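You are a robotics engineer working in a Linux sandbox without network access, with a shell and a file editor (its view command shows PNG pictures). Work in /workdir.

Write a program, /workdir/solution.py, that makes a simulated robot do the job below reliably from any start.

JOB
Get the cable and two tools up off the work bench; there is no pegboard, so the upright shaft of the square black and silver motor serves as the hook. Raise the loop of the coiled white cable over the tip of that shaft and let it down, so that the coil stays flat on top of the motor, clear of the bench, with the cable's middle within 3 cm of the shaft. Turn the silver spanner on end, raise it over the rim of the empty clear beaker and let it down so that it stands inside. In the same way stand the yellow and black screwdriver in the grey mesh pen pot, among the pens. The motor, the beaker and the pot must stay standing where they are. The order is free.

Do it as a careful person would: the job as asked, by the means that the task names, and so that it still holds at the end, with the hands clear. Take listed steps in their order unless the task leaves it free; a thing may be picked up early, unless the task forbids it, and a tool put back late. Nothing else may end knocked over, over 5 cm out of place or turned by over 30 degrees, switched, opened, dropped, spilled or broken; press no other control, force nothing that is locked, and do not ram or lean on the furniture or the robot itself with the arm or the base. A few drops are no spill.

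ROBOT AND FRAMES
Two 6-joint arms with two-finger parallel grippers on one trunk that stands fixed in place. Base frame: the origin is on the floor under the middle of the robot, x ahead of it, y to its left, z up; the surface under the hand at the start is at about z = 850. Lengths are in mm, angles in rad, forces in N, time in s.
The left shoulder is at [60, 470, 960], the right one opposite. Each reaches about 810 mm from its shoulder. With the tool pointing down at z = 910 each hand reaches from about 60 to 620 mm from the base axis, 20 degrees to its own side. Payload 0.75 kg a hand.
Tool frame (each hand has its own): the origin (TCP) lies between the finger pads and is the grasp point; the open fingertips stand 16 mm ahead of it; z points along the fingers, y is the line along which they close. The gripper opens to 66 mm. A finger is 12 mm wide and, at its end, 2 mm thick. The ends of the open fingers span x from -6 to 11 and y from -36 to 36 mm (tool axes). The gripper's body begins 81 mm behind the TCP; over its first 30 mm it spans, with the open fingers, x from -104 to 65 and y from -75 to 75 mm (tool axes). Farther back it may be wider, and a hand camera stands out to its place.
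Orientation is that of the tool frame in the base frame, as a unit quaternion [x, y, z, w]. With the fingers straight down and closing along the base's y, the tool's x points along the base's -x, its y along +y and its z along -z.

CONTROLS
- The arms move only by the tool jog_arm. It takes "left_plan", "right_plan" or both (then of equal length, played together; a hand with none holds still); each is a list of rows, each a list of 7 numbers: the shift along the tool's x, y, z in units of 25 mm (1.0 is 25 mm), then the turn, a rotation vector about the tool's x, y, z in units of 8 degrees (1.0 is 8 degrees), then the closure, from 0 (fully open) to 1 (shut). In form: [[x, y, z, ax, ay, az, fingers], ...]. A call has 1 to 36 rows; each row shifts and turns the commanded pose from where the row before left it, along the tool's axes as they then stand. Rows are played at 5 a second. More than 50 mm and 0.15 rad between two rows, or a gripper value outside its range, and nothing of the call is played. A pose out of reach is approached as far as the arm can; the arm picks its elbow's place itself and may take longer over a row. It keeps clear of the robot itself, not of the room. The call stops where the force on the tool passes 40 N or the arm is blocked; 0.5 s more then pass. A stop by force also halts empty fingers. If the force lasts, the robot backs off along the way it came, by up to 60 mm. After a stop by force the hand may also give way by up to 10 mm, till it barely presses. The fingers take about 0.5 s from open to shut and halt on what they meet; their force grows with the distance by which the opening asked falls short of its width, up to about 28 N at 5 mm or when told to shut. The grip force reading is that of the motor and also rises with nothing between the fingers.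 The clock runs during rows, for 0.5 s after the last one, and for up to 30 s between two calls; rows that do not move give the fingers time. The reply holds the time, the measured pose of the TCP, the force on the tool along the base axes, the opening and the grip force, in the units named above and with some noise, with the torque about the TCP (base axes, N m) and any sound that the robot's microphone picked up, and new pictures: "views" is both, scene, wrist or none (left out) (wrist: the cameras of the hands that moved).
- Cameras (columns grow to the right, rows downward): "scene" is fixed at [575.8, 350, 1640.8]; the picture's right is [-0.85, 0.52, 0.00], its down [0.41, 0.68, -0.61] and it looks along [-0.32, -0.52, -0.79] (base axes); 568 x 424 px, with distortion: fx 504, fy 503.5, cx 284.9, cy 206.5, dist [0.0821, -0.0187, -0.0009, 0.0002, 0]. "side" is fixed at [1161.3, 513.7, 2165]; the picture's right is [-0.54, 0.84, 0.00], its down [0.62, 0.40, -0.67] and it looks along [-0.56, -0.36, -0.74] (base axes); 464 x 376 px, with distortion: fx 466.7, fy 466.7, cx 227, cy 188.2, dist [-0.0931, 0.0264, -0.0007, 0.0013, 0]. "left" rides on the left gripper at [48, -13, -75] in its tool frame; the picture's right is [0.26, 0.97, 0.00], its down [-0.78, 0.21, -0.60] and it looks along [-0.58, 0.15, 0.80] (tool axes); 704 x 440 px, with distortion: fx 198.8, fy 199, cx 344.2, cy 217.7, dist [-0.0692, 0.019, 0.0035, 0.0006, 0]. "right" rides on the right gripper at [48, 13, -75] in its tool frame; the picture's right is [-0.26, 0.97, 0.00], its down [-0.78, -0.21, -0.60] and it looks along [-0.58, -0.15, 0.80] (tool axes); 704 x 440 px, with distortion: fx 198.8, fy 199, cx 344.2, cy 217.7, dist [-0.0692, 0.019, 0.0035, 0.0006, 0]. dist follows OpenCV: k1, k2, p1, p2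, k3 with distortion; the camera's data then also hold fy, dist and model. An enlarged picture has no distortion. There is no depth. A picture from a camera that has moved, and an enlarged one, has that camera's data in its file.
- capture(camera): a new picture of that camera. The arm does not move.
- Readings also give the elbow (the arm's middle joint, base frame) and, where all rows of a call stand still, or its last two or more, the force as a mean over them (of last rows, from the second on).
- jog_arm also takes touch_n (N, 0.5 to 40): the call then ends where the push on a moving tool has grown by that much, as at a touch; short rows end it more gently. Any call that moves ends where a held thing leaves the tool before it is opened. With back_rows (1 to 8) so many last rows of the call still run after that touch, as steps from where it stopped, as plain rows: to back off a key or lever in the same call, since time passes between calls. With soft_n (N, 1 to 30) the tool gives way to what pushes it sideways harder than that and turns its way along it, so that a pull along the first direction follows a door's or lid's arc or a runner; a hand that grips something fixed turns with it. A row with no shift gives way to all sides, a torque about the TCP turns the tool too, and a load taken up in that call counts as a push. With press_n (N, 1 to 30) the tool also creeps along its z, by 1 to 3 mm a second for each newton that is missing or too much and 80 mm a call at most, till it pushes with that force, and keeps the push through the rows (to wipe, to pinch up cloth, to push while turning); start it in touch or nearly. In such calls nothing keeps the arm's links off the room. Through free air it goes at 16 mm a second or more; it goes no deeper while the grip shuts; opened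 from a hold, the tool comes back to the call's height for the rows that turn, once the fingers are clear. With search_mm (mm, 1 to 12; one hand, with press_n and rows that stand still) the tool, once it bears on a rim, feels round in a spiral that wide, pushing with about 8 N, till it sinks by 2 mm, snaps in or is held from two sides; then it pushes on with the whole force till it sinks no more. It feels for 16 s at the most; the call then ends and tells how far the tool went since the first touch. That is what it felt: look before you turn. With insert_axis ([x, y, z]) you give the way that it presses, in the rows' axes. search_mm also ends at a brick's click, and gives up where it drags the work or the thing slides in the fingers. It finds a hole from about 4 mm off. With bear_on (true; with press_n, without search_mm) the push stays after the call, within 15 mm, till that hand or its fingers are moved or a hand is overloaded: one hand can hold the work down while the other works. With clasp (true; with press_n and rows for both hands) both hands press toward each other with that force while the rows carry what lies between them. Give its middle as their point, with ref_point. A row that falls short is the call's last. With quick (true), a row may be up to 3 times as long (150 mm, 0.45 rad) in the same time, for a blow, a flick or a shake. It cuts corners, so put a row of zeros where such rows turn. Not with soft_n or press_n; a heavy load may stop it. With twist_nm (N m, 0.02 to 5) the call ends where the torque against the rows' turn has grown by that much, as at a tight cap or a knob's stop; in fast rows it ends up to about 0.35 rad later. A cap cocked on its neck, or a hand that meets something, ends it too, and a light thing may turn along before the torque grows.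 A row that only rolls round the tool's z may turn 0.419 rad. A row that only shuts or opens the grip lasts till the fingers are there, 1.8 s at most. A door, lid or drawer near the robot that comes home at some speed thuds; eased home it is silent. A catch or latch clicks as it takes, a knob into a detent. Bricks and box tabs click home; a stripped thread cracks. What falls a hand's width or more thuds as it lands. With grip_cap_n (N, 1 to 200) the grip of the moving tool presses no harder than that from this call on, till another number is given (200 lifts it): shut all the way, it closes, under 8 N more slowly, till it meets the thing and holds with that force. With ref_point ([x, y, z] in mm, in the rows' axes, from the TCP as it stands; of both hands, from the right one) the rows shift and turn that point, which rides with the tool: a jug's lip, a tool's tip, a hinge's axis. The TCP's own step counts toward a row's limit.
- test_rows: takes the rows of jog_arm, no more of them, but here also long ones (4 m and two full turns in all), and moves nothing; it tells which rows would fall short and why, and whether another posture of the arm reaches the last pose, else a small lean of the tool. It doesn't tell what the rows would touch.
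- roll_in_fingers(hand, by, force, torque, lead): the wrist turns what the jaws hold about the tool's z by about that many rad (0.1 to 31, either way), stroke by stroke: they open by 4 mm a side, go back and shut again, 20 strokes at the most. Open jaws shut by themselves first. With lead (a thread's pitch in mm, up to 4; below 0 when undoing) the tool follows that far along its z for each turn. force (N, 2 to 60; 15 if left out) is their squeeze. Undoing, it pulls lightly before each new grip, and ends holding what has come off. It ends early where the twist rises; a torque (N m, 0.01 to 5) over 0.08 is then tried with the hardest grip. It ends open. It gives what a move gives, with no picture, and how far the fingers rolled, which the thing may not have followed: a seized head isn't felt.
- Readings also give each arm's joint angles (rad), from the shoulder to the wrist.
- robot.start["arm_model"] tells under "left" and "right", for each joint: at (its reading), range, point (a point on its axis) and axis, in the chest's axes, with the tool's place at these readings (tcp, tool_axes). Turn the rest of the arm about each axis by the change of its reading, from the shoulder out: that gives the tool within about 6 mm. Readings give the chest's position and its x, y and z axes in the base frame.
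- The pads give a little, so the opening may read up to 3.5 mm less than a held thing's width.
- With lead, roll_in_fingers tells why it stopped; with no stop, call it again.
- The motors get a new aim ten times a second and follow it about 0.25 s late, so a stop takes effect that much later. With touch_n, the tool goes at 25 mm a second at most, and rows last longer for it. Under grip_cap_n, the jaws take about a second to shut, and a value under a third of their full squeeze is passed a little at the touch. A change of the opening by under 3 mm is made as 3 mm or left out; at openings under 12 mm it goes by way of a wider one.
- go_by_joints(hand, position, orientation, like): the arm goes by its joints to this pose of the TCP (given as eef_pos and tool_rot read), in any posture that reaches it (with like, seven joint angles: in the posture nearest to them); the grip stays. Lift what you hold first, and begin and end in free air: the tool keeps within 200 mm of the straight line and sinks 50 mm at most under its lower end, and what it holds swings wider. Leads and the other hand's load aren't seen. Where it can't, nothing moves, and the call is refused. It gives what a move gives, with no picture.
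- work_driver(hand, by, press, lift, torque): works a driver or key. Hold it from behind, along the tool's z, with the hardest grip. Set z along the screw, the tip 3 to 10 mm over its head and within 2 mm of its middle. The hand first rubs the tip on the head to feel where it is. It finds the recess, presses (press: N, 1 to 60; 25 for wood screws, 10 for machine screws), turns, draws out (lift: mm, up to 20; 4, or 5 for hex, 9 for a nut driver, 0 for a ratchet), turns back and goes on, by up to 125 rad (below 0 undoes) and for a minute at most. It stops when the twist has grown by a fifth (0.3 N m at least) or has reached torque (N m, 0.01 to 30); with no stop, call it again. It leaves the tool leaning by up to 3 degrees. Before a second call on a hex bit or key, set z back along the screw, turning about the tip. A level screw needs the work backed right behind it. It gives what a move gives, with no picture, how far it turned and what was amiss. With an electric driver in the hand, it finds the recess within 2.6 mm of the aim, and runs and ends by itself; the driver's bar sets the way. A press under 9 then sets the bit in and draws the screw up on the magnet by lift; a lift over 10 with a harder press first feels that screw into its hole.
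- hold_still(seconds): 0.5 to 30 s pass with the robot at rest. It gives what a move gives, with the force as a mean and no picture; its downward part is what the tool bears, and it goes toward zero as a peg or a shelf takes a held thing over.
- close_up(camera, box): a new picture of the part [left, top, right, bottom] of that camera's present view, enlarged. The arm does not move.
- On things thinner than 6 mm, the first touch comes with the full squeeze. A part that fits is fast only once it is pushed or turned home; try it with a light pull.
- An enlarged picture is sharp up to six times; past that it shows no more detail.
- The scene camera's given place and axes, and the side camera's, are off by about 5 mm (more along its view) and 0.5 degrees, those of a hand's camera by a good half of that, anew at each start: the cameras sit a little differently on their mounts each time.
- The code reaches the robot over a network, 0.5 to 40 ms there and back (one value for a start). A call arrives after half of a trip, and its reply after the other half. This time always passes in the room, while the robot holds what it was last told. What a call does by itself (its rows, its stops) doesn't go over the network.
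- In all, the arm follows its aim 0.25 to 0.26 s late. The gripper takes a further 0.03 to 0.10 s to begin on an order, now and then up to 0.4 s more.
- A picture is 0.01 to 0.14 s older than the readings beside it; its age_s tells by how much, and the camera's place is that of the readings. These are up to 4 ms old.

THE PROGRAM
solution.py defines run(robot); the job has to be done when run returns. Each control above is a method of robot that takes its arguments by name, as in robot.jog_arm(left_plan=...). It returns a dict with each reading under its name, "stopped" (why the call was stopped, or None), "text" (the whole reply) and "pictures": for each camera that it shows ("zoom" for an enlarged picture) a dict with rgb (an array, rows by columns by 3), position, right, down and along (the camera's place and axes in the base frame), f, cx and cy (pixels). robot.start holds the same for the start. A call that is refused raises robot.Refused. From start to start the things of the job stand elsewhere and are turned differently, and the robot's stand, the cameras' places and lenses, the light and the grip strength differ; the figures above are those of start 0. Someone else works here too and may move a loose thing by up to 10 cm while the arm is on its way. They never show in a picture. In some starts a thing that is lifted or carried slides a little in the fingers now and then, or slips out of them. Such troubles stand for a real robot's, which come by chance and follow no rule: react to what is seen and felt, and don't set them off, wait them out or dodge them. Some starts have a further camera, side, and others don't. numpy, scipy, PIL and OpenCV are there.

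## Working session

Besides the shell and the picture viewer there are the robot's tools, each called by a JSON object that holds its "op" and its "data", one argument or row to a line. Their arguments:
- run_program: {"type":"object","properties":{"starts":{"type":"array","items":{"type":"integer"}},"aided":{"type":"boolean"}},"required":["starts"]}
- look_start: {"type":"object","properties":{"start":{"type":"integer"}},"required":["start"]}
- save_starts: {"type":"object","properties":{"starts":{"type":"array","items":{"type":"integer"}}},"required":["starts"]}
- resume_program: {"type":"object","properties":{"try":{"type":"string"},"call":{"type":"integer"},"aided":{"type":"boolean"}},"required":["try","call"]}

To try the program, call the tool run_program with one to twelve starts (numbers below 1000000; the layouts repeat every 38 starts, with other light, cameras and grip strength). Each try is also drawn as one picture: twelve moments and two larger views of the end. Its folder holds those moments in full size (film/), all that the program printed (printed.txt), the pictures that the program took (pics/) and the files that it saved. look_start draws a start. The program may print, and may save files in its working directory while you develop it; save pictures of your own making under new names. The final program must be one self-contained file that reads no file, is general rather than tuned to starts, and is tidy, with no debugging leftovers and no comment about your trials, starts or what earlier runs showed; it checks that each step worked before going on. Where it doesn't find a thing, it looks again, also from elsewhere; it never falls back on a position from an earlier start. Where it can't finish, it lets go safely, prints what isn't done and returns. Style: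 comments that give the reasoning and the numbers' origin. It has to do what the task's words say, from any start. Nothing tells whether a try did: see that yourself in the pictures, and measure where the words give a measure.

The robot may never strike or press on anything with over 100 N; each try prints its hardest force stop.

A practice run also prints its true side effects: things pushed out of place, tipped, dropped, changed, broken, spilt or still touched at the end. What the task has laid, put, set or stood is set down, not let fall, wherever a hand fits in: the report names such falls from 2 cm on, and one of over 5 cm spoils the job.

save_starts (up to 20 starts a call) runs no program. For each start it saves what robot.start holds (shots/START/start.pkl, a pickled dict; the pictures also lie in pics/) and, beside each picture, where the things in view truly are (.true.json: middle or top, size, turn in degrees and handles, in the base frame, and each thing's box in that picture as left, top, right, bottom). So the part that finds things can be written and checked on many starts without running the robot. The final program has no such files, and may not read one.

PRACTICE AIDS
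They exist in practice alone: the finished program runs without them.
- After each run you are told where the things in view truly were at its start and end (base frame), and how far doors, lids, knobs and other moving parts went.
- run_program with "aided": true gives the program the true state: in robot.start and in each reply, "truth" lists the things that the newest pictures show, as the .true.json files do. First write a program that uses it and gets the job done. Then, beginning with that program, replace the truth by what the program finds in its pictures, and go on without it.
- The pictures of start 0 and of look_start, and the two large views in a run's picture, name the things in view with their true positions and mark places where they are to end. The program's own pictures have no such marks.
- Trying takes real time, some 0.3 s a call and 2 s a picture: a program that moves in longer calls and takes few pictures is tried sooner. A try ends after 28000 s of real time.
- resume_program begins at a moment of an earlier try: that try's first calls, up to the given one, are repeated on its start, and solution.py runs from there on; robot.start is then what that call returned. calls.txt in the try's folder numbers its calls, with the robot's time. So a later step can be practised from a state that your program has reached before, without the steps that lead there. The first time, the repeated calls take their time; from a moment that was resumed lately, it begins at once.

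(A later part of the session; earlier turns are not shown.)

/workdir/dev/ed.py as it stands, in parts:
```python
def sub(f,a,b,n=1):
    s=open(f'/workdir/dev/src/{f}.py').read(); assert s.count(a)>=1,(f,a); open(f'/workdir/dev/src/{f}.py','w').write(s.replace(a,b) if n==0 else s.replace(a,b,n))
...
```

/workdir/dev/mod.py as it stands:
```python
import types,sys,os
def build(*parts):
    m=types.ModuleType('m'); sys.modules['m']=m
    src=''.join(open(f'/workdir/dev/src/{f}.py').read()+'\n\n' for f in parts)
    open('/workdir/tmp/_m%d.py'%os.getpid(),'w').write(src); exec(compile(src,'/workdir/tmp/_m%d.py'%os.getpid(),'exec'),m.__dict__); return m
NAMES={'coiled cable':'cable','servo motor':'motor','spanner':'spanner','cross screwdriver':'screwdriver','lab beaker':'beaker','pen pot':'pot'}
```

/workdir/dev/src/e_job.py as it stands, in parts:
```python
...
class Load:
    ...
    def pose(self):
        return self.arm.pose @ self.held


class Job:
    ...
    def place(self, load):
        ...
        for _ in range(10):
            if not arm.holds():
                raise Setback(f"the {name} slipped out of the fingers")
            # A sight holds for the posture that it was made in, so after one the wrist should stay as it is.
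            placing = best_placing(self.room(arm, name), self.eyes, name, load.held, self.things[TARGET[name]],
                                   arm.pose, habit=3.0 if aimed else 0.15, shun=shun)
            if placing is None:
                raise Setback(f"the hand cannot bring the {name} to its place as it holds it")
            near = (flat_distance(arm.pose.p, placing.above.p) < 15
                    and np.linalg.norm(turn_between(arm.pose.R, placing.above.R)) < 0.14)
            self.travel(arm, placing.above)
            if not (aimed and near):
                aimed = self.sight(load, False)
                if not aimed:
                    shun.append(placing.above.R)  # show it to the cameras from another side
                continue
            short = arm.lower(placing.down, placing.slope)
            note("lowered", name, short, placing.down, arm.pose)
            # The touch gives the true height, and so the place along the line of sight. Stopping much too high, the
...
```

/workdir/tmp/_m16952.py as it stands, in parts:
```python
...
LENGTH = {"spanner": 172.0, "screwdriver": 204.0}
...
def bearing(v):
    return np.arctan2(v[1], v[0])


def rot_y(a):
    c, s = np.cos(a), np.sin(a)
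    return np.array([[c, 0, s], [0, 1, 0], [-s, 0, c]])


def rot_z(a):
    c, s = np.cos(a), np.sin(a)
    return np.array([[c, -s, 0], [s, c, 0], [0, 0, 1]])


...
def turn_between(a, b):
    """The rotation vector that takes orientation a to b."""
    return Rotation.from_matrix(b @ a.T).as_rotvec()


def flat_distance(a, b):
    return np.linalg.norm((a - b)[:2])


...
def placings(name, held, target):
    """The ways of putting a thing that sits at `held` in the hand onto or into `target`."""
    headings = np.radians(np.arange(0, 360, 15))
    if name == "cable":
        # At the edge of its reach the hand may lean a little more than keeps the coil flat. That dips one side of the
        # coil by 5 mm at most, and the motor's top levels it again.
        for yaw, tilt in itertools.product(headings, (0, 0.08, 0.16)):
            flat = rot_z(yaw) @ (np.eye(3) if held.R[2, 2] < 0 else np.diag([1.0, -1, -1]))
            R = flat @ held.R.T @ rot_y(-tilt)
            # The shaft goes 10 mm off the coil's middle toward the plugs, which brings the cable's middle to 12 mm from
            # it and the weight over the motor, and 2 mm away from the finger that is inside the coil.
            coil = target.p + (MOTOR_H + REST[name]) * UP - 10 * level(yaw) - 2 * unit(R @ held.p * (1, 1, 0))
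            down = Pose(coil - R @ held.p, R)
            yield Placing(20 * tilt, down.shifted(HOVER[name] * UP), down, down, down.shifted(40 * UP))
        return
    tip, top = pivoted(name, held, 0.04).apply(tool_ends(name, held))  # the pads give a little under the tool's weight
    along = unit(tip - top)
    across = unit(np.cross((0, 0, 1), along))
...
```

```bash
cd /workdir/dev; cp -r src src_v40; python - <<'E'
from ed import *
sub('d_plan','''        for yaw, tilt in itertools.product(headings, (0, 0.08, 0.16)):
            flat = rot_z(yaw) @ (np.eye(3) if held.R[2, 2] < 0 else np.diag([1.0, -1, -1]))
            R = flat @ held.R.T @ rot_y(-tilt)
''','''        flat = (np.eye(3) if held.R[2, 2] < 0 else np.diag([1.0, -1, -1])) @ held.R.T  # the plugs then lie along x
        for heading, tilt in itertools.product(headings, (0, 0.08, 0.16)):
            # The headings are the hand's, not the coil's, so that a new sight of the coil leaves the same choices.
            yaw = heading - bearing(flat[:, 1])
            R = rot_z(yaw) @ flat @ rot_y(-tilt)
''')
sub('e_job','''            near = (flat_distance(arm.pose.p, placing.above.p) < 15
                    and np.linalg.norm(turn_between(arm.pose.R, placing.above.R)) < 0.14)
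''','''            # The coil lies close to the fingers, so a turn of the wrist adds less error there than at a tool's tip.
            near = (flat_distance(arm.pose.p, placing.above.p) < 15
                    and np.linalg.norm(turn_between(arm.pose.R, placing.above.R)) < (0.14 if name in LENGTH else 0.22))
''')
E
awk 'length>120' src/*.py | grep -v "note("; ./mk.sh log; sed -n 255,305p src/e_job.py; cat pt2.py; (time python pt2.py "range(38)") > ../tmp/pt_after3.txt 2>&1; cat ../tmp/pt_after3.txt
```

```text
1795 ../solution.py
                self.travel(arm, parked.shifted(arm.offset))
            arm.correct(-arm.offset)

    # Picking up

    def aim_by_wrist(self, arm, name):
        """Correct the arm by where its camera sees the thing. False if the thing is gone or shows better elsewhere."""
        look, guess = self.looks[name], self.things[name]
        patch = self.wrist_patch(arm, guess.p, 220)
        score, seen = fit([patch], MODELS[look], guess, (24, 24, 0), (0, 0, 0.3))
        elsewhere, _ = fit([patch], MODELS[look], guess, (100, 100, 0), (0, 0, 0.3), 4.0)
        note("hover", name, score, share(patch, MODELS[look], seen), guess, seen, patch, arm.pose, elsewhere)
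        # This close, the fingers hide and shade part of the thing, so less is asked of the match.
        if elsewhere > score + 0.08 or score < 0.75 * SURE_NEAR[look] * max(share(patch, MODELS[look], seen), 0.4):
            return False
        arm.correct(guess.p - seen.p)
        self.things[name] = Pose(guess.p, seen.R)
        return True

    def approach(self, name):
        """Bring a hand to 50 mm above its grip on the thing, and return the arm and the grip."""
        def choose(arms, habit):
            return best_grasp([self.room(arm, name) for arm in arms], self.eyes, name, self.things[name],
                              self.things[TARGET[name]], self.tried[name], habit)

        arm, grip = choose(self.arms, 0.0)
        arm.closure = 1 - GRIP_OPENING[name] / OPEN
        self.travel(arm, lookout(arm, (self.things[name] @ grip).R, self.things[name].p))

        # Things may have been moved meanwhile. If the fixed cameras still see this one, any difference in the hand's
        # picture is the arm's error; if not, that picture is searched more widely and taken at its word.
        confirmed = name in self.survey()
        guess, look = self.things[name], self.looks[name]
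        patch = self.wrist_patch(arm, guess.p, 280)
        found = search(patch, MODELS[look], guess.p, (45, 45) if confirmed else (130, 130))
        note("lookout", name, confirmed, guess, found[:3], patch, arm.pose)
        if not found or found[0][0] < SURE_NEAR[look]:
            raise Setback(f"the hand's camera does not find the {name}")
        seen = found[0][1]
        self.things[name] = Pose(guess.p if confirmed else seen.p, seen.R)
        arm, grip = choose([arm], 1.0)
        arm.correct(self.things[name].p - seen.p)
        hover = (self.things[name] @ grip).shifted(50 * UP)
        self.travel(arm, raised(arm, hover, 70))
        arm.move(hover)
        if not self.aim_by_wrist(arm, name):
            raise Setback(f"the {name} is no longer under the hand")
        return arm, grip

    def straddle(self, arm, name, grip):
        """Set the open fingertips on the bench to either side of the thing, within 8 mm of the grip."""
import os; os.environ['OPENBLAS_NUM_THREADS']='1'
import time,sys,types,multiprocessing as mp
from util import *
from mod import *
build('a_geom','b_see','c_arm','d_plan','e_job'); from m import *
def things_of(T):
    th={}
    def P(n,z,off=0,dy=0):
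        t=T[n]; y=np.radians(t['yaw']); return Pose(np.array([t['centre'][0]+off*np.cos(y),t['centre'][1]+off*np.sin(y),z]),rot_z(y+dy))
    th['cable']=P('coiled cable',856,-21.5); th['motor']=P('servo motor',850); th['spanner']=P('spanner',854,0,np.pi); th['screwdriver']=P('cross screwdriver',865)
    if 'lab beaker' in T: th['beaker']=P('lab beaker',850,2)
    th['pot']=P('pen pot',850); pen=np.array(list(T['pens'])[0]); th['pot'].R=rot_z(bearing(pen-th['pot'].p))
    return th
def one(s):
    S=load(s); J=Job(types.SimpleNamespace(start=S))
    try: J.things=th=things_of(truth(s))
    except KeyError: return None
    for a in J.arms: a.pose=a.aim=J.berths[a]
    n='cable'; t0=time.time()
    try: arm,grip=best_grasp([J.room(a,n) for a in J.arms],J.eyes,n,th[n],th['motor'],[])
    except Setback: return s,'FAIL'
    t=time.time()-t0; tool=th[n]@grip; held=in_hand(n,grip)
    pl=best_placing(J.room(arm,n),J.eyes,n,held,th['motor'],tool)
    g=J.room(arm,n,'motor').gaps(pl.down,20); coil=pl.down@held
    pick=min(J.room(arm,n).gaps(tool.shifted(z*UP),34).min() for z in (0,35,70))
    # how many of the likely slips leave a placing
    ok=0
    for dy,dt in itertools.product((-.25,0,.25),(-.13,0,.13)):
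        h=Pose(np.array([0,0,10.]),np.eye(3)); R=turn(dy*held.R[:,2])@rot_y(dt); h2=Pose(h.p-R@h.p,R)@held
        ok+=best_placing(J.room(arm,n),J.eyes,n,h2,th['motor'],pl.above,3.0) is not None
    return s,arm.side[0],'lean %2.0f'%np.degrees(np.arccos(-tool.R[2,2])),'tilt %2.0f'%np.degrees(np.arccos(abs(coil.R[2,2]))),'c %.1f'%pl.cost,'slack %.2f'%arm.slack(pl.above),'pick',int(pick),'down',int(g[0]),int(g[1]),'ok',ok,'t %.1f'%t
if __name__=='__main__':
    with mp.Pool(2) as p:
        for r in p.imap(one,eval(sys.argv[1])):
            if r: print(*r,flush=True)
0 r lean 24 tilt  0 c 2.9 slack 0.34 pick 29 down 26 70 ok 9 t 1.2
1 r lean 12 tilt  0 c 0.8 slack 0.49 pick 50 down 50 80 ok 9 t 1.1
2 l lean 24 tilt  0 c 1.7 slack 0.37 pick 32 down 50 92 ok 9 t 0.7
3 r lean 38 tilt  0 c 0.7 slack 0.68 pick 24 down 50 51 ok 9 t 0.7
4 r lean 12 tilt  0 c 0.3 slack 0.46 pick 35 down 49 106 ok 9 t 0.3
5 r lean 12 tilt  0 c 1.2 slack 0.74 pick 32 down 33 64 ok 9 t 1.7
6 r lean 12 tilt  0 c 1.4 slack 0.66 pick 40 down 35 80 ok 9 t 1.5
7 r lean 24 tilt  0 c 0.6 slack 0.51 pick 29 down 50 70 ok 9 t 0.6
8 l lean  0 tilt  0 c 1.4 slack 0.35 pick 50 down 42 79 ok 9 t 1.2
9 r lean 24 tilt  0 c 1.7 slack 0.36 pick 24 down 47 47 ok 9 t 2.3
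10 r lean  0 tilt  0 c 0.8 slack 0.40 pick 29 down 38 79 ok 9 t 0.7
11 r lean 24 tilt  0 c 0.8 slack 0.35 pick 50 down 50 75 ok 9 t 1.2
12 r lean  0 tilt  0 c 0.7 slack 0.55 pick 37 down 31 87 ok 9 t 0.7
13 l lean 32 tilt  0 c 1.6 slack 0.50 pick 44 down 50 61 ok 9 t 1.2
14 l lean 32 tilt  0 c 0.5 slack 0.38 pick 32 down 50 61 ok 9 t 1.0
15 r lean 32 tilt  0 c 1.6 slack 0.62 pick 27 down 50 61 ok 9 t 1.6
16 r lean 32 tilt  0 c 0.5 slack 0.34 pick 44 down 42 61 ok 9 t 0.4
17 r lean 24 tilt  0 c 0.4 slack 0.53 pick 48 down 50 70 ok 9 t 0.4
18 r lean 38 tilt  0 c 0.9 slack 0.80 pick 27 down 50 87 ok 9 t 0.9
19 r lean 24 tilt  0 c 0.3 slack 0.79 pick 49 down 50 70 ok 9 t 0.5
20 r lean 24 tilt  0 c 1.1 slack 0.67 pick 27 down 35 74 ok 9 t 2.0
21 r lean  0 tilt  0 c 0.7 slack 0.86 pick 45 down 50 87 ok 9 t 1.0
22 r lean 38 tilt  0 c 2.8 slack 0.19 pick 22 down 50 54 ok 9 t 0.6
23 r lean 12 tilt  0 c 0.5 slack 0.59 pick 23 down 50 68 ok 9 t 1.2
24 r lean 12 tilt  0 c 0.8 slack 0.96 pick 41 down 50 80 ok 9 t 0.8
25 r lean  0 tilt  0 c 1.4 slack 0.80 pick 35 down 29 82 ok 9 t 1.0
26 r lean 32 tilt  0 c 1.4 slack 0.45 pick 44 down 50 61 ok 9 t 1.6
27 r lean 38 tilt  0 c 1.3 slack 0.31 pick 34 down 50 55 ok 9 t 1.0
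28 r lean  0 tilt  0 c 2.6 slack 0.41 pick 41 down 35 79 ok 9 t 1.8
29 r lean 38 tilt  0 c 0.4 slack 0.51 pick 34 down 50 54 ok 9 t 0.5
30 r lean 24 tilt  0 c 1.0 slack 0.63 pick 29 down 50 70 ok 9 t 0.4
31 r lean 38 tilt  0 c 2.2 slack 0.20 pick 26 down 50 54 ok 9 t 0.5
32 r lean  0 tilt  0 c 2.5 slack 0.43 pick 25 down 28 79 ok 9 t 2.1
33 r lean 38 tilt  0 c 2.0 slack 0.45 pick 21 down 50 55 ok 9 t 0.5
34 r lean 24 tilt  0 c 0.9 slack 0.67 pick 50 down 36 86 ok 9 t 2.6
35 r lean 32 tilt  0 c 2.8 slack 0.48 pick 43 down 30 63 ok 9 t 1.4
36 r lean  0 tilt  0 c 0.5 slack 0.33 pick 35 down 27 87 ok 9 t 0.3
37 r lean  0 tilt  0 c 0.4 slack 0.59 pick 40 down 50 92 ok 9 t 0.3

real	0m24.361s
user	0m46.037s
sys	0m0.722s
```

{"op": "run_program", "data": {
  "starts": [426,639,628,700,701,702],
  "aided": true
}}

```text
start 426: the program ran to its end; ended at 310 s after 195 calls; force stops 0; side effects: none; picture: runs/041_start426/film.png
truly, at the start (base frame, mm): coiled cable middle [261.0, 73.0, 857.0], turned -90.0 degrees; servo motor middle [417.0, 35.0, 897.0], turned -58.0 degrees; spanner middle [398.0, -97.0, 854.0], turned 5.0 degrees; beaker top [410.0, -226.0, 854.0], turned -159.0 degrees; cross screwdriver middle [330.0, 226.0, 865.0], turned -90.0 degrees; pen pot top [421.0, 206.0, 854.0], turned 52.0 degrees; ballpoint pen middle [411.0, 232.0, 924.0], turned 51.0 degrees; ballpoint pen middle [449.0, 202.0, 924.0], turned 52.0 degrees; ballpoint pen middle [403.0, 184.0, 924.0], turned 52.0 degrees; pen pot middle [421.0, 206.0, 899.0], turned 52.0 degrees; blue ball middle [552.0, 241.0, 882.0], turned -90.0 degrees; red ball middle [552.0, 317.0, 884.0], turned -90.0 degrees; wooden ball middle [552.0, 165.0, 879.0], turned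 -90.0 degrees; ball tray middle [590.0, 241.0, 863.0], turned -90.0 degrees; steel ball middle [628.0, 241.0, 874.0], turned -90.0 degrees; lab beaker middle [412.0, -225.0, 897.0], turned -159.0 degrees
truly, at the end (base frame, mm): coiled cable middle [406.0, 23.0, 927.0], turned -115.0 degrees; servo motor middle [417.0, 35.0, 897.0], turned -58.0 degrees; spanner middle [416.0, -209.0, 929.0], turned -107.0 degrees; beaker top [410.0, -226.0, 854.0], turned -159.0 degrees; cross screwdriver middle [434.0, 196.0, 944.0], turned 148.0 degrees; lab beaker middle [412.0, -226.0, 897.0], turned -159.0 degrees; ballpoint pen middle [413.0, 232.0, 924.0], turned 52.0 degrees; bead jar middle [290.0, 730.0, 901.0], turned -90.0 degrees; hex key middle [360.0, -434.0, 853.0], turned -90.0 degrees; chequered calibration board middle [420.0, 730.0, 913.0], turned -90.0 degrees; ballpoint pen middle [405.0, 184.0, 924.0], turned 52.0 degrees; ballpoint pen middle [449.0, 205.0, 924.0], turned 53.0 degrees; pen pot middle [422.0, 206.0, 899.0], turned 52.0 degrees; slotted board foot middle [420.0, 730.0, 865.0], turned -90.0 degrees; red ball middle [552.0, 317.0, 884.0], turned -90.0 degrees; speed dial middle [528.0, -280.0, 910.0], turned to -50.0 degrees (shut -50.0, open 50.0)
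truly, parts that move: turntable switch turns from -25 (shut) to 25 (open) degrees: -25 at the start, -25 to -25 on the way, -25 at the end; speed dial turns from -50 (shut) to 50 (open) degrees: -50 at the start, -50 to -50 on the way, -50 at the end; touch meter switch turns from -25 (shut) to 25 (open) degrees: 25 at the start, 25 to 25 on the way, 25 at the end; grey bench drawer slides from 0 (shut) to 330 (open) mm: 0 at the start, 0 to 0 on the way, 0 at the end; roll timer switch turns from -25 (shut) to 25 (open) degrees: -25 at the start, -25 to -25 on the way, -25 at the end; reset button slides from 0 (shut) to 4 (open) mm: -0 at the start, -0 to -0 on the way, -0 at the end; bench scale tare button slides from 0 (shut) to 2 (open) mm: -0 at the start, -0 to -0 on the way, -0 at the end; turntable platter turns from 0 (shut) to 360 (open) degrees: 0 at the start, 0 to 0 on the way, 0 at the end
Setback: the left arm was stopped in row 9 (left hand): the held thing left the tool; the commanded pose is now the measured one.
The cable is in its place at the motor.
The spanner is in its place at the beaker.
The screwdriver is in its place at the pot.

start 639: the program ran to its end; ended at 287 s after 167 calls; force stops 0; side effects: none; picture: runs/041_start639/film.png
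truly, at the start (base frame, mm): coiled cable middle [468.0, -77.0, 857.0], turned -90.0 degrees; servo motor middle [571.0, -23.0, 897.0], turned 131.0 degrees; spanner middle [376.0, -242.0, 854.0], turned 69.0 degrees; beaker top [504.0, -290.0, 854.0], turned 34.0 degrees; cross screwdriver middle [364.0, 247.0, 865.0], turned 136.0 degrees; pen pot top [370.0, 99.0, 854.0], turned 70.0 degrees; ballpoint pen middle [352.0, 121.0, 924.0], turned 69.0 degrees; ballpoint pen middle [360.0, 72.0, 924.0], turned 70.0 degrees; ballpoint pen middle [398.0, 104.0, 924.0], turned 70.0 degrees; pen pot middle [370.0, 99.0, 899.0], turned 70.0 degrees; lab beaker middle [502.0, -291.0, 897.0], turned 34.0 degrees; turntable switch middle [572.0, -230.0, 905.0], turned to -25.0 degrees (shut -25.0, open 25.0); speed dial middle [578.0, -380.0, 910.0], turned to -50.0 degrees (shut -50.0, open 50.0); wooden ball middle [565.0, 99.0, 879.0], turned -90.0 degrees; blue ball middle [565.0, 175.0, 882.0], turned -90.0 degrees; hex key middle [373.0, -500.0, 853.0], turned -90.0 degrees
truly, at the end (base frame, mm): coiled cable middle [566.0, -28.0, 927.0], turned -167.0 degrees; servo motor middle [571.0, -23.0, 897.0], turned 131.0 degrees; spanner middle [515.0, -305.0, 929.0], turned 132.0 degrees; beaker top [504.0, -290.0, 854.0], turned 34.0 degrees; cross screwdriver middle [384.0, 105.0, 944.0], turned -148.0 degrees; pen pot top [370.0, 99.0, 854.0], turned 70.0 degrees; ballpoint pen middle [354.0, 121.0, 924.0], turned 69.0 degrees; ballpoint pen middle [360.0, 73.0, 924.0], turned 70.0 degrees; ballpoint pen middle [373.0, 78.0, 921.0], turned 73.0 degrees; pen pot middle [370.0, 99.0, 899.0], turned 70.0 degrees; hex key middle [373.0, -500.0, 853.0], turned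 -90.0 degrees; lab beaker middle [503.0, -291.0, 897.0], turned 34.0 degrees; jar lid middle [340.0, 630.0, 949.0], turned -90.0 degrees; bead jar middle [340.0, 630.0, 901.0], turned -90.0 degrees; turntable switch middle [572.0, -230.0, 905.0], turned to -25.0 degrees (shut -25.0, open 25.0); speed dial middle [578.0, -380.0, 910.0], turned to -50.0 degrees (shut -50.0, open 50.0)
truly, parts that move: turntable switch turns from -25 (shut) to 25 (open) degrees: -25 at the start, -25 to -25 on the way, -25 at the end; speed dial turns from -50 (shut) to 50 (open) degrees: -50 at the start, -50 to -50 on the way, -50 at the end; reset button slides from 0 (shut) to 4 (open) mm: -0 at the start, -0 to -0 on the way, -0 at the end; roll timer switch turns from -25 (shut) to 25 (open) degrees: -25 at the start, -25 to -25 on the way, -25 at the end; touch meter switch turns from -25 (shut) to 25 (open) degrees: 25 at the start, 25 to 25 on the way, 25 at the end; turntable platter turns from 0 (shut) to 360 (open) degrees: 0 at the start, 0 to 0 on the way, 0 at the end; zero button slides from 0 (shut) to 4 (open) mm: -0 at the start, -0 to -0 on the way, -0 at the end; bench scale tare button slides from 0 (shut) to 2 (open) mm: -0 at the start, -0 to -0 on the way, -0 at the end
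Setback: the cable is not between the fingers.
The cable is in its place at the motor.
The spanner is in its place at the beaker.
The screwdriver is in its place at the pot.

start 628: the program ran to its end; ended at 236 s after 141 calls; force stops 0; side effects: none; picture: runs/041_start628/film.png
truly, at the start (base frame, mm): coiled cable middle [248.0, -17.0, 857.0], turned -90.0 degrees; servo motor middle [448.0, -68.0, 897.0], turned -83.0 degrees; spanner middle [287.0, -201.0, 854.0], turned 102.0 degrees; cross screwdriver middle [326.0, 207.0, 865.0], turned 20.0 degrees; pen pot top [387.0, 45.0, 854.0], turned -69.0 degrees; ballpoint pen middle [369.0, 23.0, 924.0], turned -69.0 degrees; ballpoint pen middle [377.0, 71.0, 924.0], turned -69.0 degrees; lab beaker middle [424.0, -193.0, 897.0], turned -81.0 degrees; ballpoint pen middle [415.0, 40.0, 924.0], turned -70.0 degrees; pen pot middle [387.0, 45.0, 899.0], turned -69.0 degrees; turntable switch middle [522.0, -180.0, 905.0], turned to -25.0 degrees (shut -25.0, open 25.0); speed dial middle [528.0, -330.0, 910.0], turned to -50.0 degrees (shut -50.0, open 50.0); wooden ball middle [499.0, 149.0, 879.0], turned -90.0 degrees; hex key middle [307.0, -450.0, 853.0], turned -90.0 degrees; blue ball middle [499.0, 225.0, 882.0], turned -90.0 degrees; reset button middle [630.0, -65.0, 899.0], slid to -0.0 (shut 0.0, open 4.0)
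truly, at the end (base frame, mm): coiled cable middle [456.0, -70.0, 927.0], turned -19.0 degrees; servo motor middle [448.0, -68.0, 897.0], turned -83.0 degrees; spanner middle [423.0, -174.0, 929.0], turned 88.0 degrees; beaker top [424.0, -195.0, 854.0], turned -81.0 degrees; cross screwdriver middle [371.0, 45.0, 945.0], turned 31.0 degrees; pen pot top [387.0, 45.0, 854.0], turned -69.0 degrees; hex key middle [307.0, -450.0, 853.0], turned -90.0 degrees; touch meter switch middle [533.0, -472.0, 910.0], turned to 25.0 degrees (shut -25.0, open 25.0); zero button middle [529.0, -565.0, 909.0], slid to -0.0 (shut 0.0, open 4.0); speed dial middle [528.0, -330.0, 910.0], turned to -50.0 degrees (shut -50.0, open 50.0); ballpoint pen middle [380.0, 72.0, 924.0], turned -69.0 degrees; ballpoint pen middle [401.0, 63.0, 921.0], turned -74.0 degrees; lab beaker middle [424.0, -193.0, 897.0], turned -81.0 degrees; ballpoint pen middle [370.0, 23.0, 924.0], turned -69.0 degrees; red ball middle [499.0, 301.0, 884.0], turned -90.0 degrees; pen pot middle [387.0, 45.0, 899.0], turned -69.0 degrees
truly, parts that move: turntable switch turns from -25 (shut) to 25 (open) degrees: -25 at the start, -25 to -25 on the way, -25 at the end; speed dial turns from -50 (shut) to 50 (open) degrees: -50 at the start, -50 to -50 on the way, -50 at the end; reset button slides from 0 (shut) to 4 (open) mm: -0 at the start, -0 to -0 on the way, -0 at the end; turntable platter turns from 0 (shut) to 360 (open) degrees: 0 at the start, 0 to 0 on the way, 0 at the end; roll timer switch turns from -25 (shut) to 25 (open) degrees: -25 at the start, -25 to -25 on the way, -25 at the end; zero button slides from 0 (shut) to 4 (open) mm: -0 at the start, -0 to -0 on the way, -0 at the end; grey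 bench drawer slides from 0 (shut) to 330 (open) mm: 0 at the start, 0 to 0 on the way, 0 at the end; touch meter switch turns from -25 (shut) to 25 (open) degrees: 25 at the start, 25 to 25 on the way, 25 at the end
The cable is in its place at the motor.
The spanner is in its place at the beaker.
The screwdriver is in its place at the pot.

start 700: the program ran to its end; ended at 364 s after 248 calls; force stops 0; side effects: none; picture: runs/041_start700/film.png
truly, at the start (base frame, mm): coiled cable middle [414.0, -55.0, 857.0], turned -90.0 degrees; servo motor middle [509.0, -15.0, 897.0], turned -18.0 degrees; spanner middle [354.0, -214.0, 854.0], turned -76.0 degrees; beaker top [495.0, -218.0, 854.0], turned 69.0 degrees; cross screwdriver middle [312.0, 303.0, 865.0], turned 88.0 degrees; pen pot top [415.0, 110.0, 854.0], turned 152.0 degrees; ballpoint pen middle [391.0, 96.0, 924.0], turned 151.0 degrees; ballpoint pen middle [414.0, 138.0, 924.0], turned 152.0 degrees; ballpoint pen middle [440.0, 97.0, 924.0], turned 152.0 degrees; pen pot middle [415.0, 110.0, 899.0], turned 152.0 degrees; lab beaker middle [494.0, -220.0, 897.0], turned 69.0 degrees; wooden ball middle [533.0, 149.0, 879.0], turned -90.0 degrees; blue ball middle [533.0, 225.0, 882.0], turned -90.0 degrees; turntable switch middle [572.0, -180.0, 905.0], turned to -25.0 degrees (shut -25.0, open 25.0); red ball middle [533.0, 301.0, 884.0], turned -90.0 degrees; ball tray middle [571.0, 225.0, 863.0], turned -90.0 degrees
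truly, at the end (base frame, mm): coiled cable middle [509.0, -22.0, 927.0], turned -67.0 degrees; servo motor middle [510.0, -15.0, 897.0], turned -18.0 degrees; spanner middle [507.0, -233.0, 929.0], turned 135.0 degrees; cross screwdriver middle [425.0, 99.0, 944.0], turned 127.0 degrees; pen pot top [415.0, 110.0, 854.0], turned 151.0 degrees; ballpoint pen middle [412.0, 138.0, 924.0], turned 152.0 degrees; hex key middle [341.0, -450.0, 853.0], turned -90.0 degrees; ballpoint pen middle [390.0, 97.0, 924.0], turned 151.0 degrees; ballpoint pen middle [436.0, 103.0, 921.0], turned 144.0 degrees; pen pot middle [415.0, 110.0, 899.0], turned 151.0 degrees; lab beaker middle [495.0, -220.0, 897.0], turned 69.0 degrees; red ball middle [533.0, 301.0, 884.0], turned -90.0 degrees; blue ball middle [533.0, 225.0, 882.0], turned -90.0 degrees; speed dial middle [578.0, -330.0, 910.0], turned to -50.0 degrees (shut -50.0, open 50.0); wooden ball middle [533.0, 149.0, 879.0], turned -90.0 degrees; jar lid middle [340.0, 680.0, 949.0], turned -90.0 degrees
truly, parts that move: turntable switch turns from -25 (shut) to 25 (open) degrees: -25 at the start, -25 to -25 on the way, -25 at the end; speed dial turns from -50 (shut) to 50 (open) degrees: -50 at the start, -50 to -50 on the way, -50 at the end; reset button slides from 0 (shut) to 4 (open) mm: -0 at the start, -0 to -0 on the way, -0 at the end; roll timer switch turns from -25 (shut) to 25 (open) degrees: -25 at the start, -25 to -25 on the way, -25 at the end; turntable platter turns from 0 (shut) to 360 (open) degrees: 0 at the start, 0 to 0 on the way, 0 at the end; grey bench drawer slides from 0 (shut) to 330 (open) mm: 0 at the start, 0 to 0 on the way, 0 at the end
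Setback: the screwdriver is no longer under the hand.
Setback: the fingers did not close well on the screwdriver.
Setback: the left arm was stopped in row 6 (left hand): the held thing left the tool; the commanded pose is now the measured one.
Setback: the fingers did not close well on the screwdriver.
The cable is in its place at the motor.
The spanner is in its place at the beaker.
The screwdriver is in its place at the pot.

start 701: the program ran to its end; ended at 287 s after 167 calls; force stops 0; side effects: none; picture: runs/041_start701/film.png
truly, at the start (base frame, mm): coiled cable middle [327.0, 19.0, 857.0], turned -90.0 degrees; servo motor middle [489.0, -64.0, 897.0], turned -68.0 degrees; spanner middle [341.0, -223.0, 854.0], turned 103.0 degrees; cross screwdriver middle [430.0, 319.0, 865.0], turned -137.0 degrees; pen pot top [407.0, 146.0, 854.0], turned -147.0 degrees; ballpoint pen middle [382.0, 159.0, 924.0], turned -147.0 degrees; ballpoint pen middle [408.0, 118.0, 924.0], turned -148.0 degrees; ballpoint pen middle [431.0, 161.0, 924.0], turned -147.0 degrees; pen pot middle [407.0, 146.0, 899.0], turned -147.0 degrees; turntable switch middle [522.0, -180.0, 905.0], turned to -25.0 degrees (shut -25.0, open 25.0); lab beaker middle [457.0, -330.0, 897.0], turned 42.0 degrees; wooden ball middle [587.0, 149.0, 879.0], turned -90.0 degrees; blue ball middle [587.0, 225.0, 882.0], turned -90.0 degrees; speed dial middle [528.0, -330.0, 910.0], turned to -50.0 degrees (shut -50.0, open 50.0); red ball middle [587.0, 301.0, 884.0], turned -90.0 degrees; roll timer switch middle [623.0, 5.0, 900.0], turned to -25.0 degrees (shut -25.0, open 25.0)
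truly, at the end (base frame, mm): coiled cable middle [482.0, -72.0, 927.0], turned -123.0 degrees; servo motor middle [490.0, -69.0, 897.0], turned -67.0 degrees; spanner middle [469.0, -345.0, 929.0], turned 125.0 degrees; beaker top [458.0, -329.0, 854.0], turned 43.0 degrees; cross screwdriver middle [394.0, 160.0, 941.0], turned -61.0 degrees; pen pot top [407.0, 146.0, 854.0], turned -147.0 degrees; ballpoint pen middle [382.0, 156.0, 924.0], turned -146.0 degrees; ballpoint pen middle [413.0, 119.0, 924.0], turned -148.0 degrees; ballpoint pen middle [423.0, 129.0, 921.0], turned -144.0 degrees; lab beaker middle [457.0, -330.0, 897.0], turned 43.0 degrees; pen pot middle [407.0, 146.0, 899.0], turned -147.0 degrees; hex key middle [395.0, -450.0, 853.0], turned -90.0 degrees; speed dial middle [528.0, -330.0, 910.0], turned to -50.0 degrees (shut -50.0, open 50.0); turntable switch middle [522.0, -180.0, 905.0], turned to -25.0 degrees (shut -25.0, open 25.0); jar lid middle [290.0, 680.0, 949.0], turned -90.0 degrees; touch meter switch middle [533.0, -472.0, 910.0], turned to 25.0 degrees (shut -25.0, open 25.0)
truly, parts that move: turntable switch turns from -25 (shut) to 25 (open) degrees: -25 at the start, -25 to -25 on the way, -25 at the end; speed dial turns from -50 (shut) to 50 (open) degrees: -50 at the start, -50 to -50 on the way, -50 at the end; roll timer switch turns from -25 (shut) to 25 (open) degrees: -25 at the start, -25 to -25 on the way, -25 at the end; reset button slides from 0 (shut) to 4 (open) mm: -0 at the start, -0 to -0 on the way, -0 at the end; touch meter switch turns from -25 (shut) to 25 (open) degrees: 25 at the start, 25 to 25 on the way, 25 at the end; bench scale tare button slides from 0 (shut) to 2 (open) mm: -0 at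 the start, -0 to -0 on the way, -0 at the end; grey bench drawer slides from 0 (shut) to 330 (open) mm: 0 at the start, 0 to 0 on the way, 0 at the end; turntable platter turns from 0 (shut) to 360 (open) degrees: 0 at the start, 0 to 0 on the way, 0 at the end
Setback: the spanner is not between the fingers.
The cable is in its place at the motor.
The spanner is in its place at the beaker.
The screwdriver is in its place at the pot.

start 702: the program ran to its end; ended at 235 s after 126 calls; force stops 1, the hardest at 40 N; side effects: none; picture: runs/041_start702/film.png
truly, at the start (base frame, mm): coiled cable middle [350.0, 14.0, 857.0], turned -90.0 degrees; servo motor middle [429.0, -143.0, 897.0], turned 40.0 degrees; spanner middle [317.0, -205.0, 854.0], turned 91.0 degrees; beaker top [430.0, -329.0, 854.0], turned -138.0 degrees; cross screwdriver middle [332.0, 172.0, 865.0], turned 172.0 degrees; pen pot top [440.0, 57.0, 854.0], turned -90.0 degrees; ballpoint pen middle [416.0, 43.0, 924.0], turned -90.0 degrees; ballpoint pen middle [440.0, 85.0, 924.0], turned -90.0 degrees; ballpoint pen middle [464.0, 43.0, 924.0], turned -90.0 degrees; pen pot middle [440.0, 57.0, 899.0], turned -90.0 degrees; turntable switch middle [522.0, -180.0, 905.0], turned to -25.0 degrees (shut -25.0, open 25.0); lab beaker middle [431.0, -328.0, 897.0], turned -138.0 degrees; wooden ball middle [552.0, 86.0, 879.0], turned -90.0 degrees; blue ball middle [552.0, 162.0, 882.0], turned -90.0 degrees; speed dial middle [528.0, -330.0, 910.0], turned to -50.0 degrees (shut -50.0, open 50.0); red ball middle [552.0, 238.0, 884.0], turned -90.0 degrees
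truly, at the end (base frame, mm): coiled cable middle [425.0, -153.0, 927.0], turned -101.0 degrees; servo motor middle [429.0, -143.0, 897.0], turned 40.0 degrees; spanner middle [448.0, -334.0, 929.0], turned 167.0 degrees; beaker top [430.0, -329.0, 854.0], turned -138.0 degrees; cross screwdriver middle [431.0, 38.0, 940.0], turned 58.0 degrees; pen pot top [440.0, 57.0, 854.0], turned -90.0 degrees; lab beaker middle [432.0, -328.0, 897.0], turned -138.0 degrees; ballpoint pen middle [437.0, 84.0, 924.0], turned -91.0 degrees; ballpoint pen middle [415.0, 44.0, 924.0], turned -90.0 degrees; hex key middle [360.0, -513.0, 853.0], turned -90.0 degrees; speed dial middle [528.0, -330.0, 910.0], turned to -50.0 degrees (shut -50.0, open 50.0); turntable switch middle [522.0, -180.0, 905.0], turned to -25.0 degrees (shut -25.0, open 25.0); pen pot middle [440.0, 57.0, 899.0], turned -90.0 degrees; ballpoint pen middle [464.0, 43.0, 924.0], turned -91.0 degrees; jar lid middle [290.0, 680.0, 949.0], turned -90.0 degrees; bench scale tare button middle [514.0, 445.0, 869.0], slid to -0.0 (shut 0.0, open 2.0)
truly, parts that move: turntable switch turns from -25 (shut) to 25 (open) degrees: -25 at the start, -25 to -25 on the way, -25 at the end; speed dial turns from -50 (shut) to 50 (open) degrees: -50 at the start, -50 to -50 on the way, -50 at the end; reset button slides from 0 (shut) to 4 (open) mm: -0 at the start, -0 to -0 on the way, -0 at the end; roll timer switch turns from -25 (shut) to 25 (open) degrees: -25 at the start, -25 to -25 on the way, -25 at the end; bench scale tare button slides from 0 (shut) to 2 (open) mm: -0 at the start, -0 to -0 on the way, -0 at the end; touch meter switch turns from -25 (shut) to 25 (open) degrees: 25 at the start, 25 to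 25 on the way, 25 at the end; turntable platter turns from 0 (shut) to 360 (open) degrees: 0 at the start, 0 to 0 on the way, 0 at the end; zero button slides from 0 (shut) to 4 (open) mm: -0 at the start, -0 to -0 on the way, -0 at the end
The cable is in its place at the motor.
The spanner is in its place at the beaker.
The screwdriver is in its place at the pot.
```

```bash
cd /workdir/dev; cat lg.py | head -40; python lg.py 041_start700 85 250 q | cut -c1-230 | head -120
```

```text
import pickle, numpy as np, cv2, sys
from util import *
from mod import NAMES
np.set_printoptions(suppress=True,precision=1,linewidth=220)
def loadlog(run):
    L=pickle.load(open(f'/workdir/runs/{run}/log.pkl','rb'))
    for e in L:
        if 'R' not in e: continue
        for c,p in e['R']['pictures'].items():
            p['rgb']=cv2.imdecode(p['rgb'],cv2.IMREAD_COLOR)
            for k in('position','right','down','along'): p[k]=np.array(p[k],float)
    return L
def fm(w):
    if isinstance(w,dict) and 'view' in w: return 'P'
    if isinstance(w,dict):
        R=w['R']; x=R[:,0]
        return '<%s az%d el%d>'%(' '.join('%.0f'%v for v in w['p']),np.degrees(np.arctan2(x[1],x[0])),np.degrees(np.arcsin(np.clip(x[2],-1,1))))
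    if isinstance(w,list): return '['+' '.join(fm(x) for x in w)+']'
    if isinstance(w,(float,np.floating)): return '%.2f'%w
    return str(w)
def dump(run,a=0,b=10**6,locate=False,calls=True):
    n=0; T={}
    for e in loadlog(run):
        n=e.get('n',n)
        if 'R' in e:
            for t in e['R'].get('truth',[]):
                if t['name'] in NAMES and 'centre' in t: T[NAMES[t['name']]]=t
        if not a<=n<=b: continue
        if e['name']=='note':
            w=e['words']
            if w[0]=='locate' and not locate: continue
            t=T.get(w[1]) if isinstance(w[1],str) else None
            print('     #',' '.join(fm(x) for x in w),'' if t is None else ' TRUE %s %d'%(np.array(t['centre']).round().astype(int),t['yaw']))
        elif not calls: continue
        elif e['name']=='jog_arm':
            s='left' if 'left_plan' in e['kw'] else 'right'; P=np.array(e['kw'][s+'_plan']); R=e['R']
            print(n,'t%.0f'%R['time'],s[0],len(P),'P' if 'press_n' in e['kw'] else '','d%.0f'%np.linalg.norm(P[:,:3].sum(0)*25),'c%.2f'%P[-1,6],np.array(R[s+'_eef_pos']),'w',R[s+'_gripper_width'],'F',np.array(R[s+'_contact_force']),(R['stopped'] or '')[:70])
        else: print(n,e['name'],*e['kw'].values())
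if __name__=='__main__':
    a=sys.argv[2:]; dump(sys.argv[1],*map(int,a[:2]),locate='l' in a,calls='q' not in a)
     # lookout screwdriver True <320 297 865 az84 el0> [[1.00 <294 303 865 az85 el0>] [0.82 <292 310 865 az83 el0>] [0.53 <297 287 865 az-84 el0>]] P <318 267 1022 az84 el10>  TRUE [312 303 865] 88
     # hover screwdriver 0.24 0.51 <320 297 865 az85 el0> <335 290 865 az76 el0> P <314 226 914 az85 el10> 0.76  TRUE [299 207 865] 88
     # print Setback: the screwdriver is no longer under the hand. 
     # standing motor [[0.72 <518 -16 850 az75 el0>]] 1.00  TRUE [510 -15 897] -18
     # standing motor [[0.75 <516 -16 850 az69 el0>]] 1.00  TRUE [510 -15 897] -18
     # in place cable 0.86  TRUE [509 -22 927] -67
     # standing beaker [[0.56 <502 -220 850 az0 el0>]] 1.00  TRUE [ 495 -220  897] 69
     # standing beaker [[0.64 <500 -219 850 az0 el0>]] 1.00  TRUE [ 495 -220  897] 69
     # in place spanner 0.94  TRUE [ 507 -233  929] 135
     # lookout screwdriver True <307 202 865 az84 el0> [[0.93 <283 225 865 az87 el0>] [0.74 <282 231 865 az86 el0>] [0.53 <278 207 865 az-109 el0>]] P <254 174 1027 az88 el9>  TRUE [299 207 865] 88
     # hover screwdriver 0.61 0.51 <307 202 865 az87 el0> <316 195 865 az87 el0> P <299 130 925 az90 el9> 0.61  TRUE [299 207 865] 88
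     # down screwdriver -13.61 <300 129 876 az90 el9> <302 126 862 az90 el8>  TRUE [299 207 865] 88
     # hover screwdriver 0.51 0.31 <307 202 865 az87 el0> <313 200 865 az87 el0> P <301 127 885 az90 el8> 0.51  TRUE [299 207 865] 88
     # shut screwdriver 0.00 <295 128 891 az90 el7>  TRUE [306 205 869] 83
     # print Setback: the fingers did not close well on the screwdriver. 
     # standing motor [[0.72 <518 -16 850 az73 el0>]] 1.00  TRUE [510 -15 897] -18
     # standing motor [[0.75 <516 -16 850 az69 el0>]] 1.00  TRUE [510 -15 897] -18
     # in place cable 0.86  TRUE [509 -22 927] -67
     # standing beaker [[0.56 <502 -220 850 az0 el0>]] 1.00  TRUE [ 495 -220  897] 69
     # standing beaker [[0.64 <500 -219 850 az0 el0>]] 1.00  TRUE [ 495 -220  897] 69
     # in place spanner 0.94  TRUE [ 507 -233  929] 135
     # lookout screwdriver True <310 202 865 az84 el0> [[0.91 <288 226 865 az89 el0>] [0.83 <290 220 865 az88 el0>] [0.51 <284 205 865 az-97 el0>]] P <258 207 1025 az84 el0>  TRUE [306 206 865] 89
     # hover screwdriver 0.56 0.41 <310 202 865 az89 el0> <322 194 865 az89 el0> P <307 130 926 az89 el0> 0.56  TRUE [306 206 865] 89
     # down screwdriver -15.01 <305 131 875 az89 el0> <306 132 860 az88 el0>  TRUE [306 206 865] 88
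     # hover screwdriver 0.46 0.27 <310 202 865 az89 el0> <312 208 865 az90 el0> P <306 130 881 az89 el0> 0.46  TRUE [306 207 865] 87
     # shut screwdriver 31.30 <305 124 881 az88 el0>  TRUE [303 206 869] 86
     # print Setback: the left arm was stopped in row 6 (left hand): the held thing left the tool; the commanded pose is now the measured one. 
     # standing motor [[0.72 <518 -16 850 az75 el0>]] 1.00  TRUE [510 -15 897] -18
     # standing motor [[0.75 <516 -16 850 az69 el0>]] 1.00  TRUE [510 -15 897] -18
     # in place cable 0.86  TRUE [509 -22 927] -67
     # standing beaker [[0.56 <502 -220 850 az0 el0>]] 1.00  TRUE [ 495 -220  897] 69
     # standing beaker [[0.64 <500 -219 850 az0 el0>]] 1.00  TRUE [ 495 -220  897] 69
     # in place spanner 0.94  TRUE [ 507 -233  929] 135
     # lookout screwdriver True <310 206 865 az83 el0> [[0.99 <286 228 865 az85 el0>] [0.83 <285 231 865 az83 el0>] [0.53 <281 210 865 az-109 el0>]] P <253 151 1027 az91 el18>  TRUE [304 211 865] 87
     # hover screwdriver 0.69 0.71 <310 206 865 az85 el0> <320 198 865 az85 el0> P <303 130 927 az91 el19> 0.70  TRUE [304 211 865] 87
     # down screwdriver -13.22 <301 131 876 az92 el18> <302 131 863 az92 el18>  TRUE [304 211 865] 86
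     # hover screwdriver 0.54 0.31 <310 206 865 az85 el0> <318 206 865 az82 el0> P <302 130 882 az91 el18> 0.53  TRUE [304 211 865] 85
     # shut screwdriver 0.00 <294 128 882 az91 el17>  TRUE [297 215 865] 129
     # print Setback: the fingers did not close well on the screwdriver. 
     # standing motor [[0.72 <518 -16 850 az73 el0>]] 1.00  TRUE [510 -15 897] -18
     # standing motor [[0.75 <516 -16 850 az69 el0>]] 1.00  TRUE [510 -15 897] -18
     # in place cable 0.86  TRUE [509 -22 927] -67
     # standing beaker [[0.56 <502 -220 850 az0 el0>]] 1.00  TRUE [ 495 -220  897] 69
     # standing beaker [[0.64 <500 -219 850 az0 el0>]] 1.00  TRUE [ 495 -220  897] 69
     # in place spanner 0.94  TRUE [ 507 -233  929] 135
     # lookout screwdriver True <309 210 865 az131 el0> [[0.85 <288 236 865 az128 el0>] [0.75 <288 239 865 az130 el0>] [0.52 <296 219 865 az-57 el0>]] P <229 222 1023 az-55 el18>  TRUE [297 215 865] 129
     # hover screwdriver 0.88 1.00 <309 210 865 az128 el0> <325 202 865 az129 el0> P <346 157 925 az-57 el18> 0.88  TRUE [297 215 865] 129
     # down screwdriver -3.92 <348 158 876 az-56 el18> <353 154 872 az-56 el19>  TRUE [297 215 865] 129
     # hover screwdriver 0.90 1.00 <309 210 865 az129 el0> <314 210 865 az131 el0> P <353 154 876 az-56 el19> 0.90  TRUE [297 215 865] 129
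     # shut screwdriver 32.80 <348 154 875 az-56 el20>  TRUE [297 215 868] 127
     # hand screwdriver 0.45 [  0 -30   0] 2 [P P] False <394 48 1174 az-146 el62>  TRUE [ 382   48 1103] 81
     # sight screwdriver 1.21 1.65 2 <411 36 1113 az69 el-70> <391 42 1107 az80 el-69> <420 110 850 az89 el0> [P P] False <394 18 1174 az-146 el62>  TRUE [ 382   48 1103] 81
     # hand screwdriver 0.50 [-4 10  0] 2 [P P] False <442 48 1173 az-116 el69>  TRUE [ 419   76 1106] 117
     # sight screwdriver 1.33 1.76 2 <419 77 1108 az119 el-68> <425 73 1107 az116 el-71> <420 110 850 az89 el0> [P P] False <438 58 1173 az-116 el69>  TRUE [ 419   76 1106] 117
     # lowered screwdriver 7.36 <425 79 1016 az-109 el68> <427 77 1024 az-113 el68>  TRUE [405  94 951] 123
     # sight screwdriver 0.93 1.71 2 <414 93 950 az116 el-69> <419 86 959 az129 el-70> <420 110 850 az89 el0> [P P] True <427 77 1016 az-113 el68>  TRUE [405  94 951] 123
     # standing motor [[0.72 <518 -16 850 az75 el0>]] 1.00  TRUE [510 -15 897] -18
     # standing motor [[0.76 <516 -16 850 az69 el0>]] 1.00  TRUE [510 -15 897] -18
     # in place cable 0.89  TRUE [509 -22 927] -67
     # standing beaker [[0.56 <502 -220 850 az0 el0>]] 1.00  TRUE [ 495 -220  897] 69
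     # standing beaker [[0.64 <500 -219 850 az0 el0>]] 1.00  TRUE [ 495 -220  897] 69
     # in place spanner 0.94  TRUE [ 507 -233  929] 135
     # standing pot [[0.55 <419 109 850 az94 el0>]] 1.00  TRUE [415 110 899] 151
     # standing pot [[0.54 <419 112 850 az98 el0>]] 1.00  TRUE [415 110 899] 151
     # in place screwdriver 0.88  TRUE [425  99 944] 127
     # print The cable is in its place at the motor. 
     # print The spanner is in its place at the beaker. 
     # print The screwdriver is in its place at the pot. 
```

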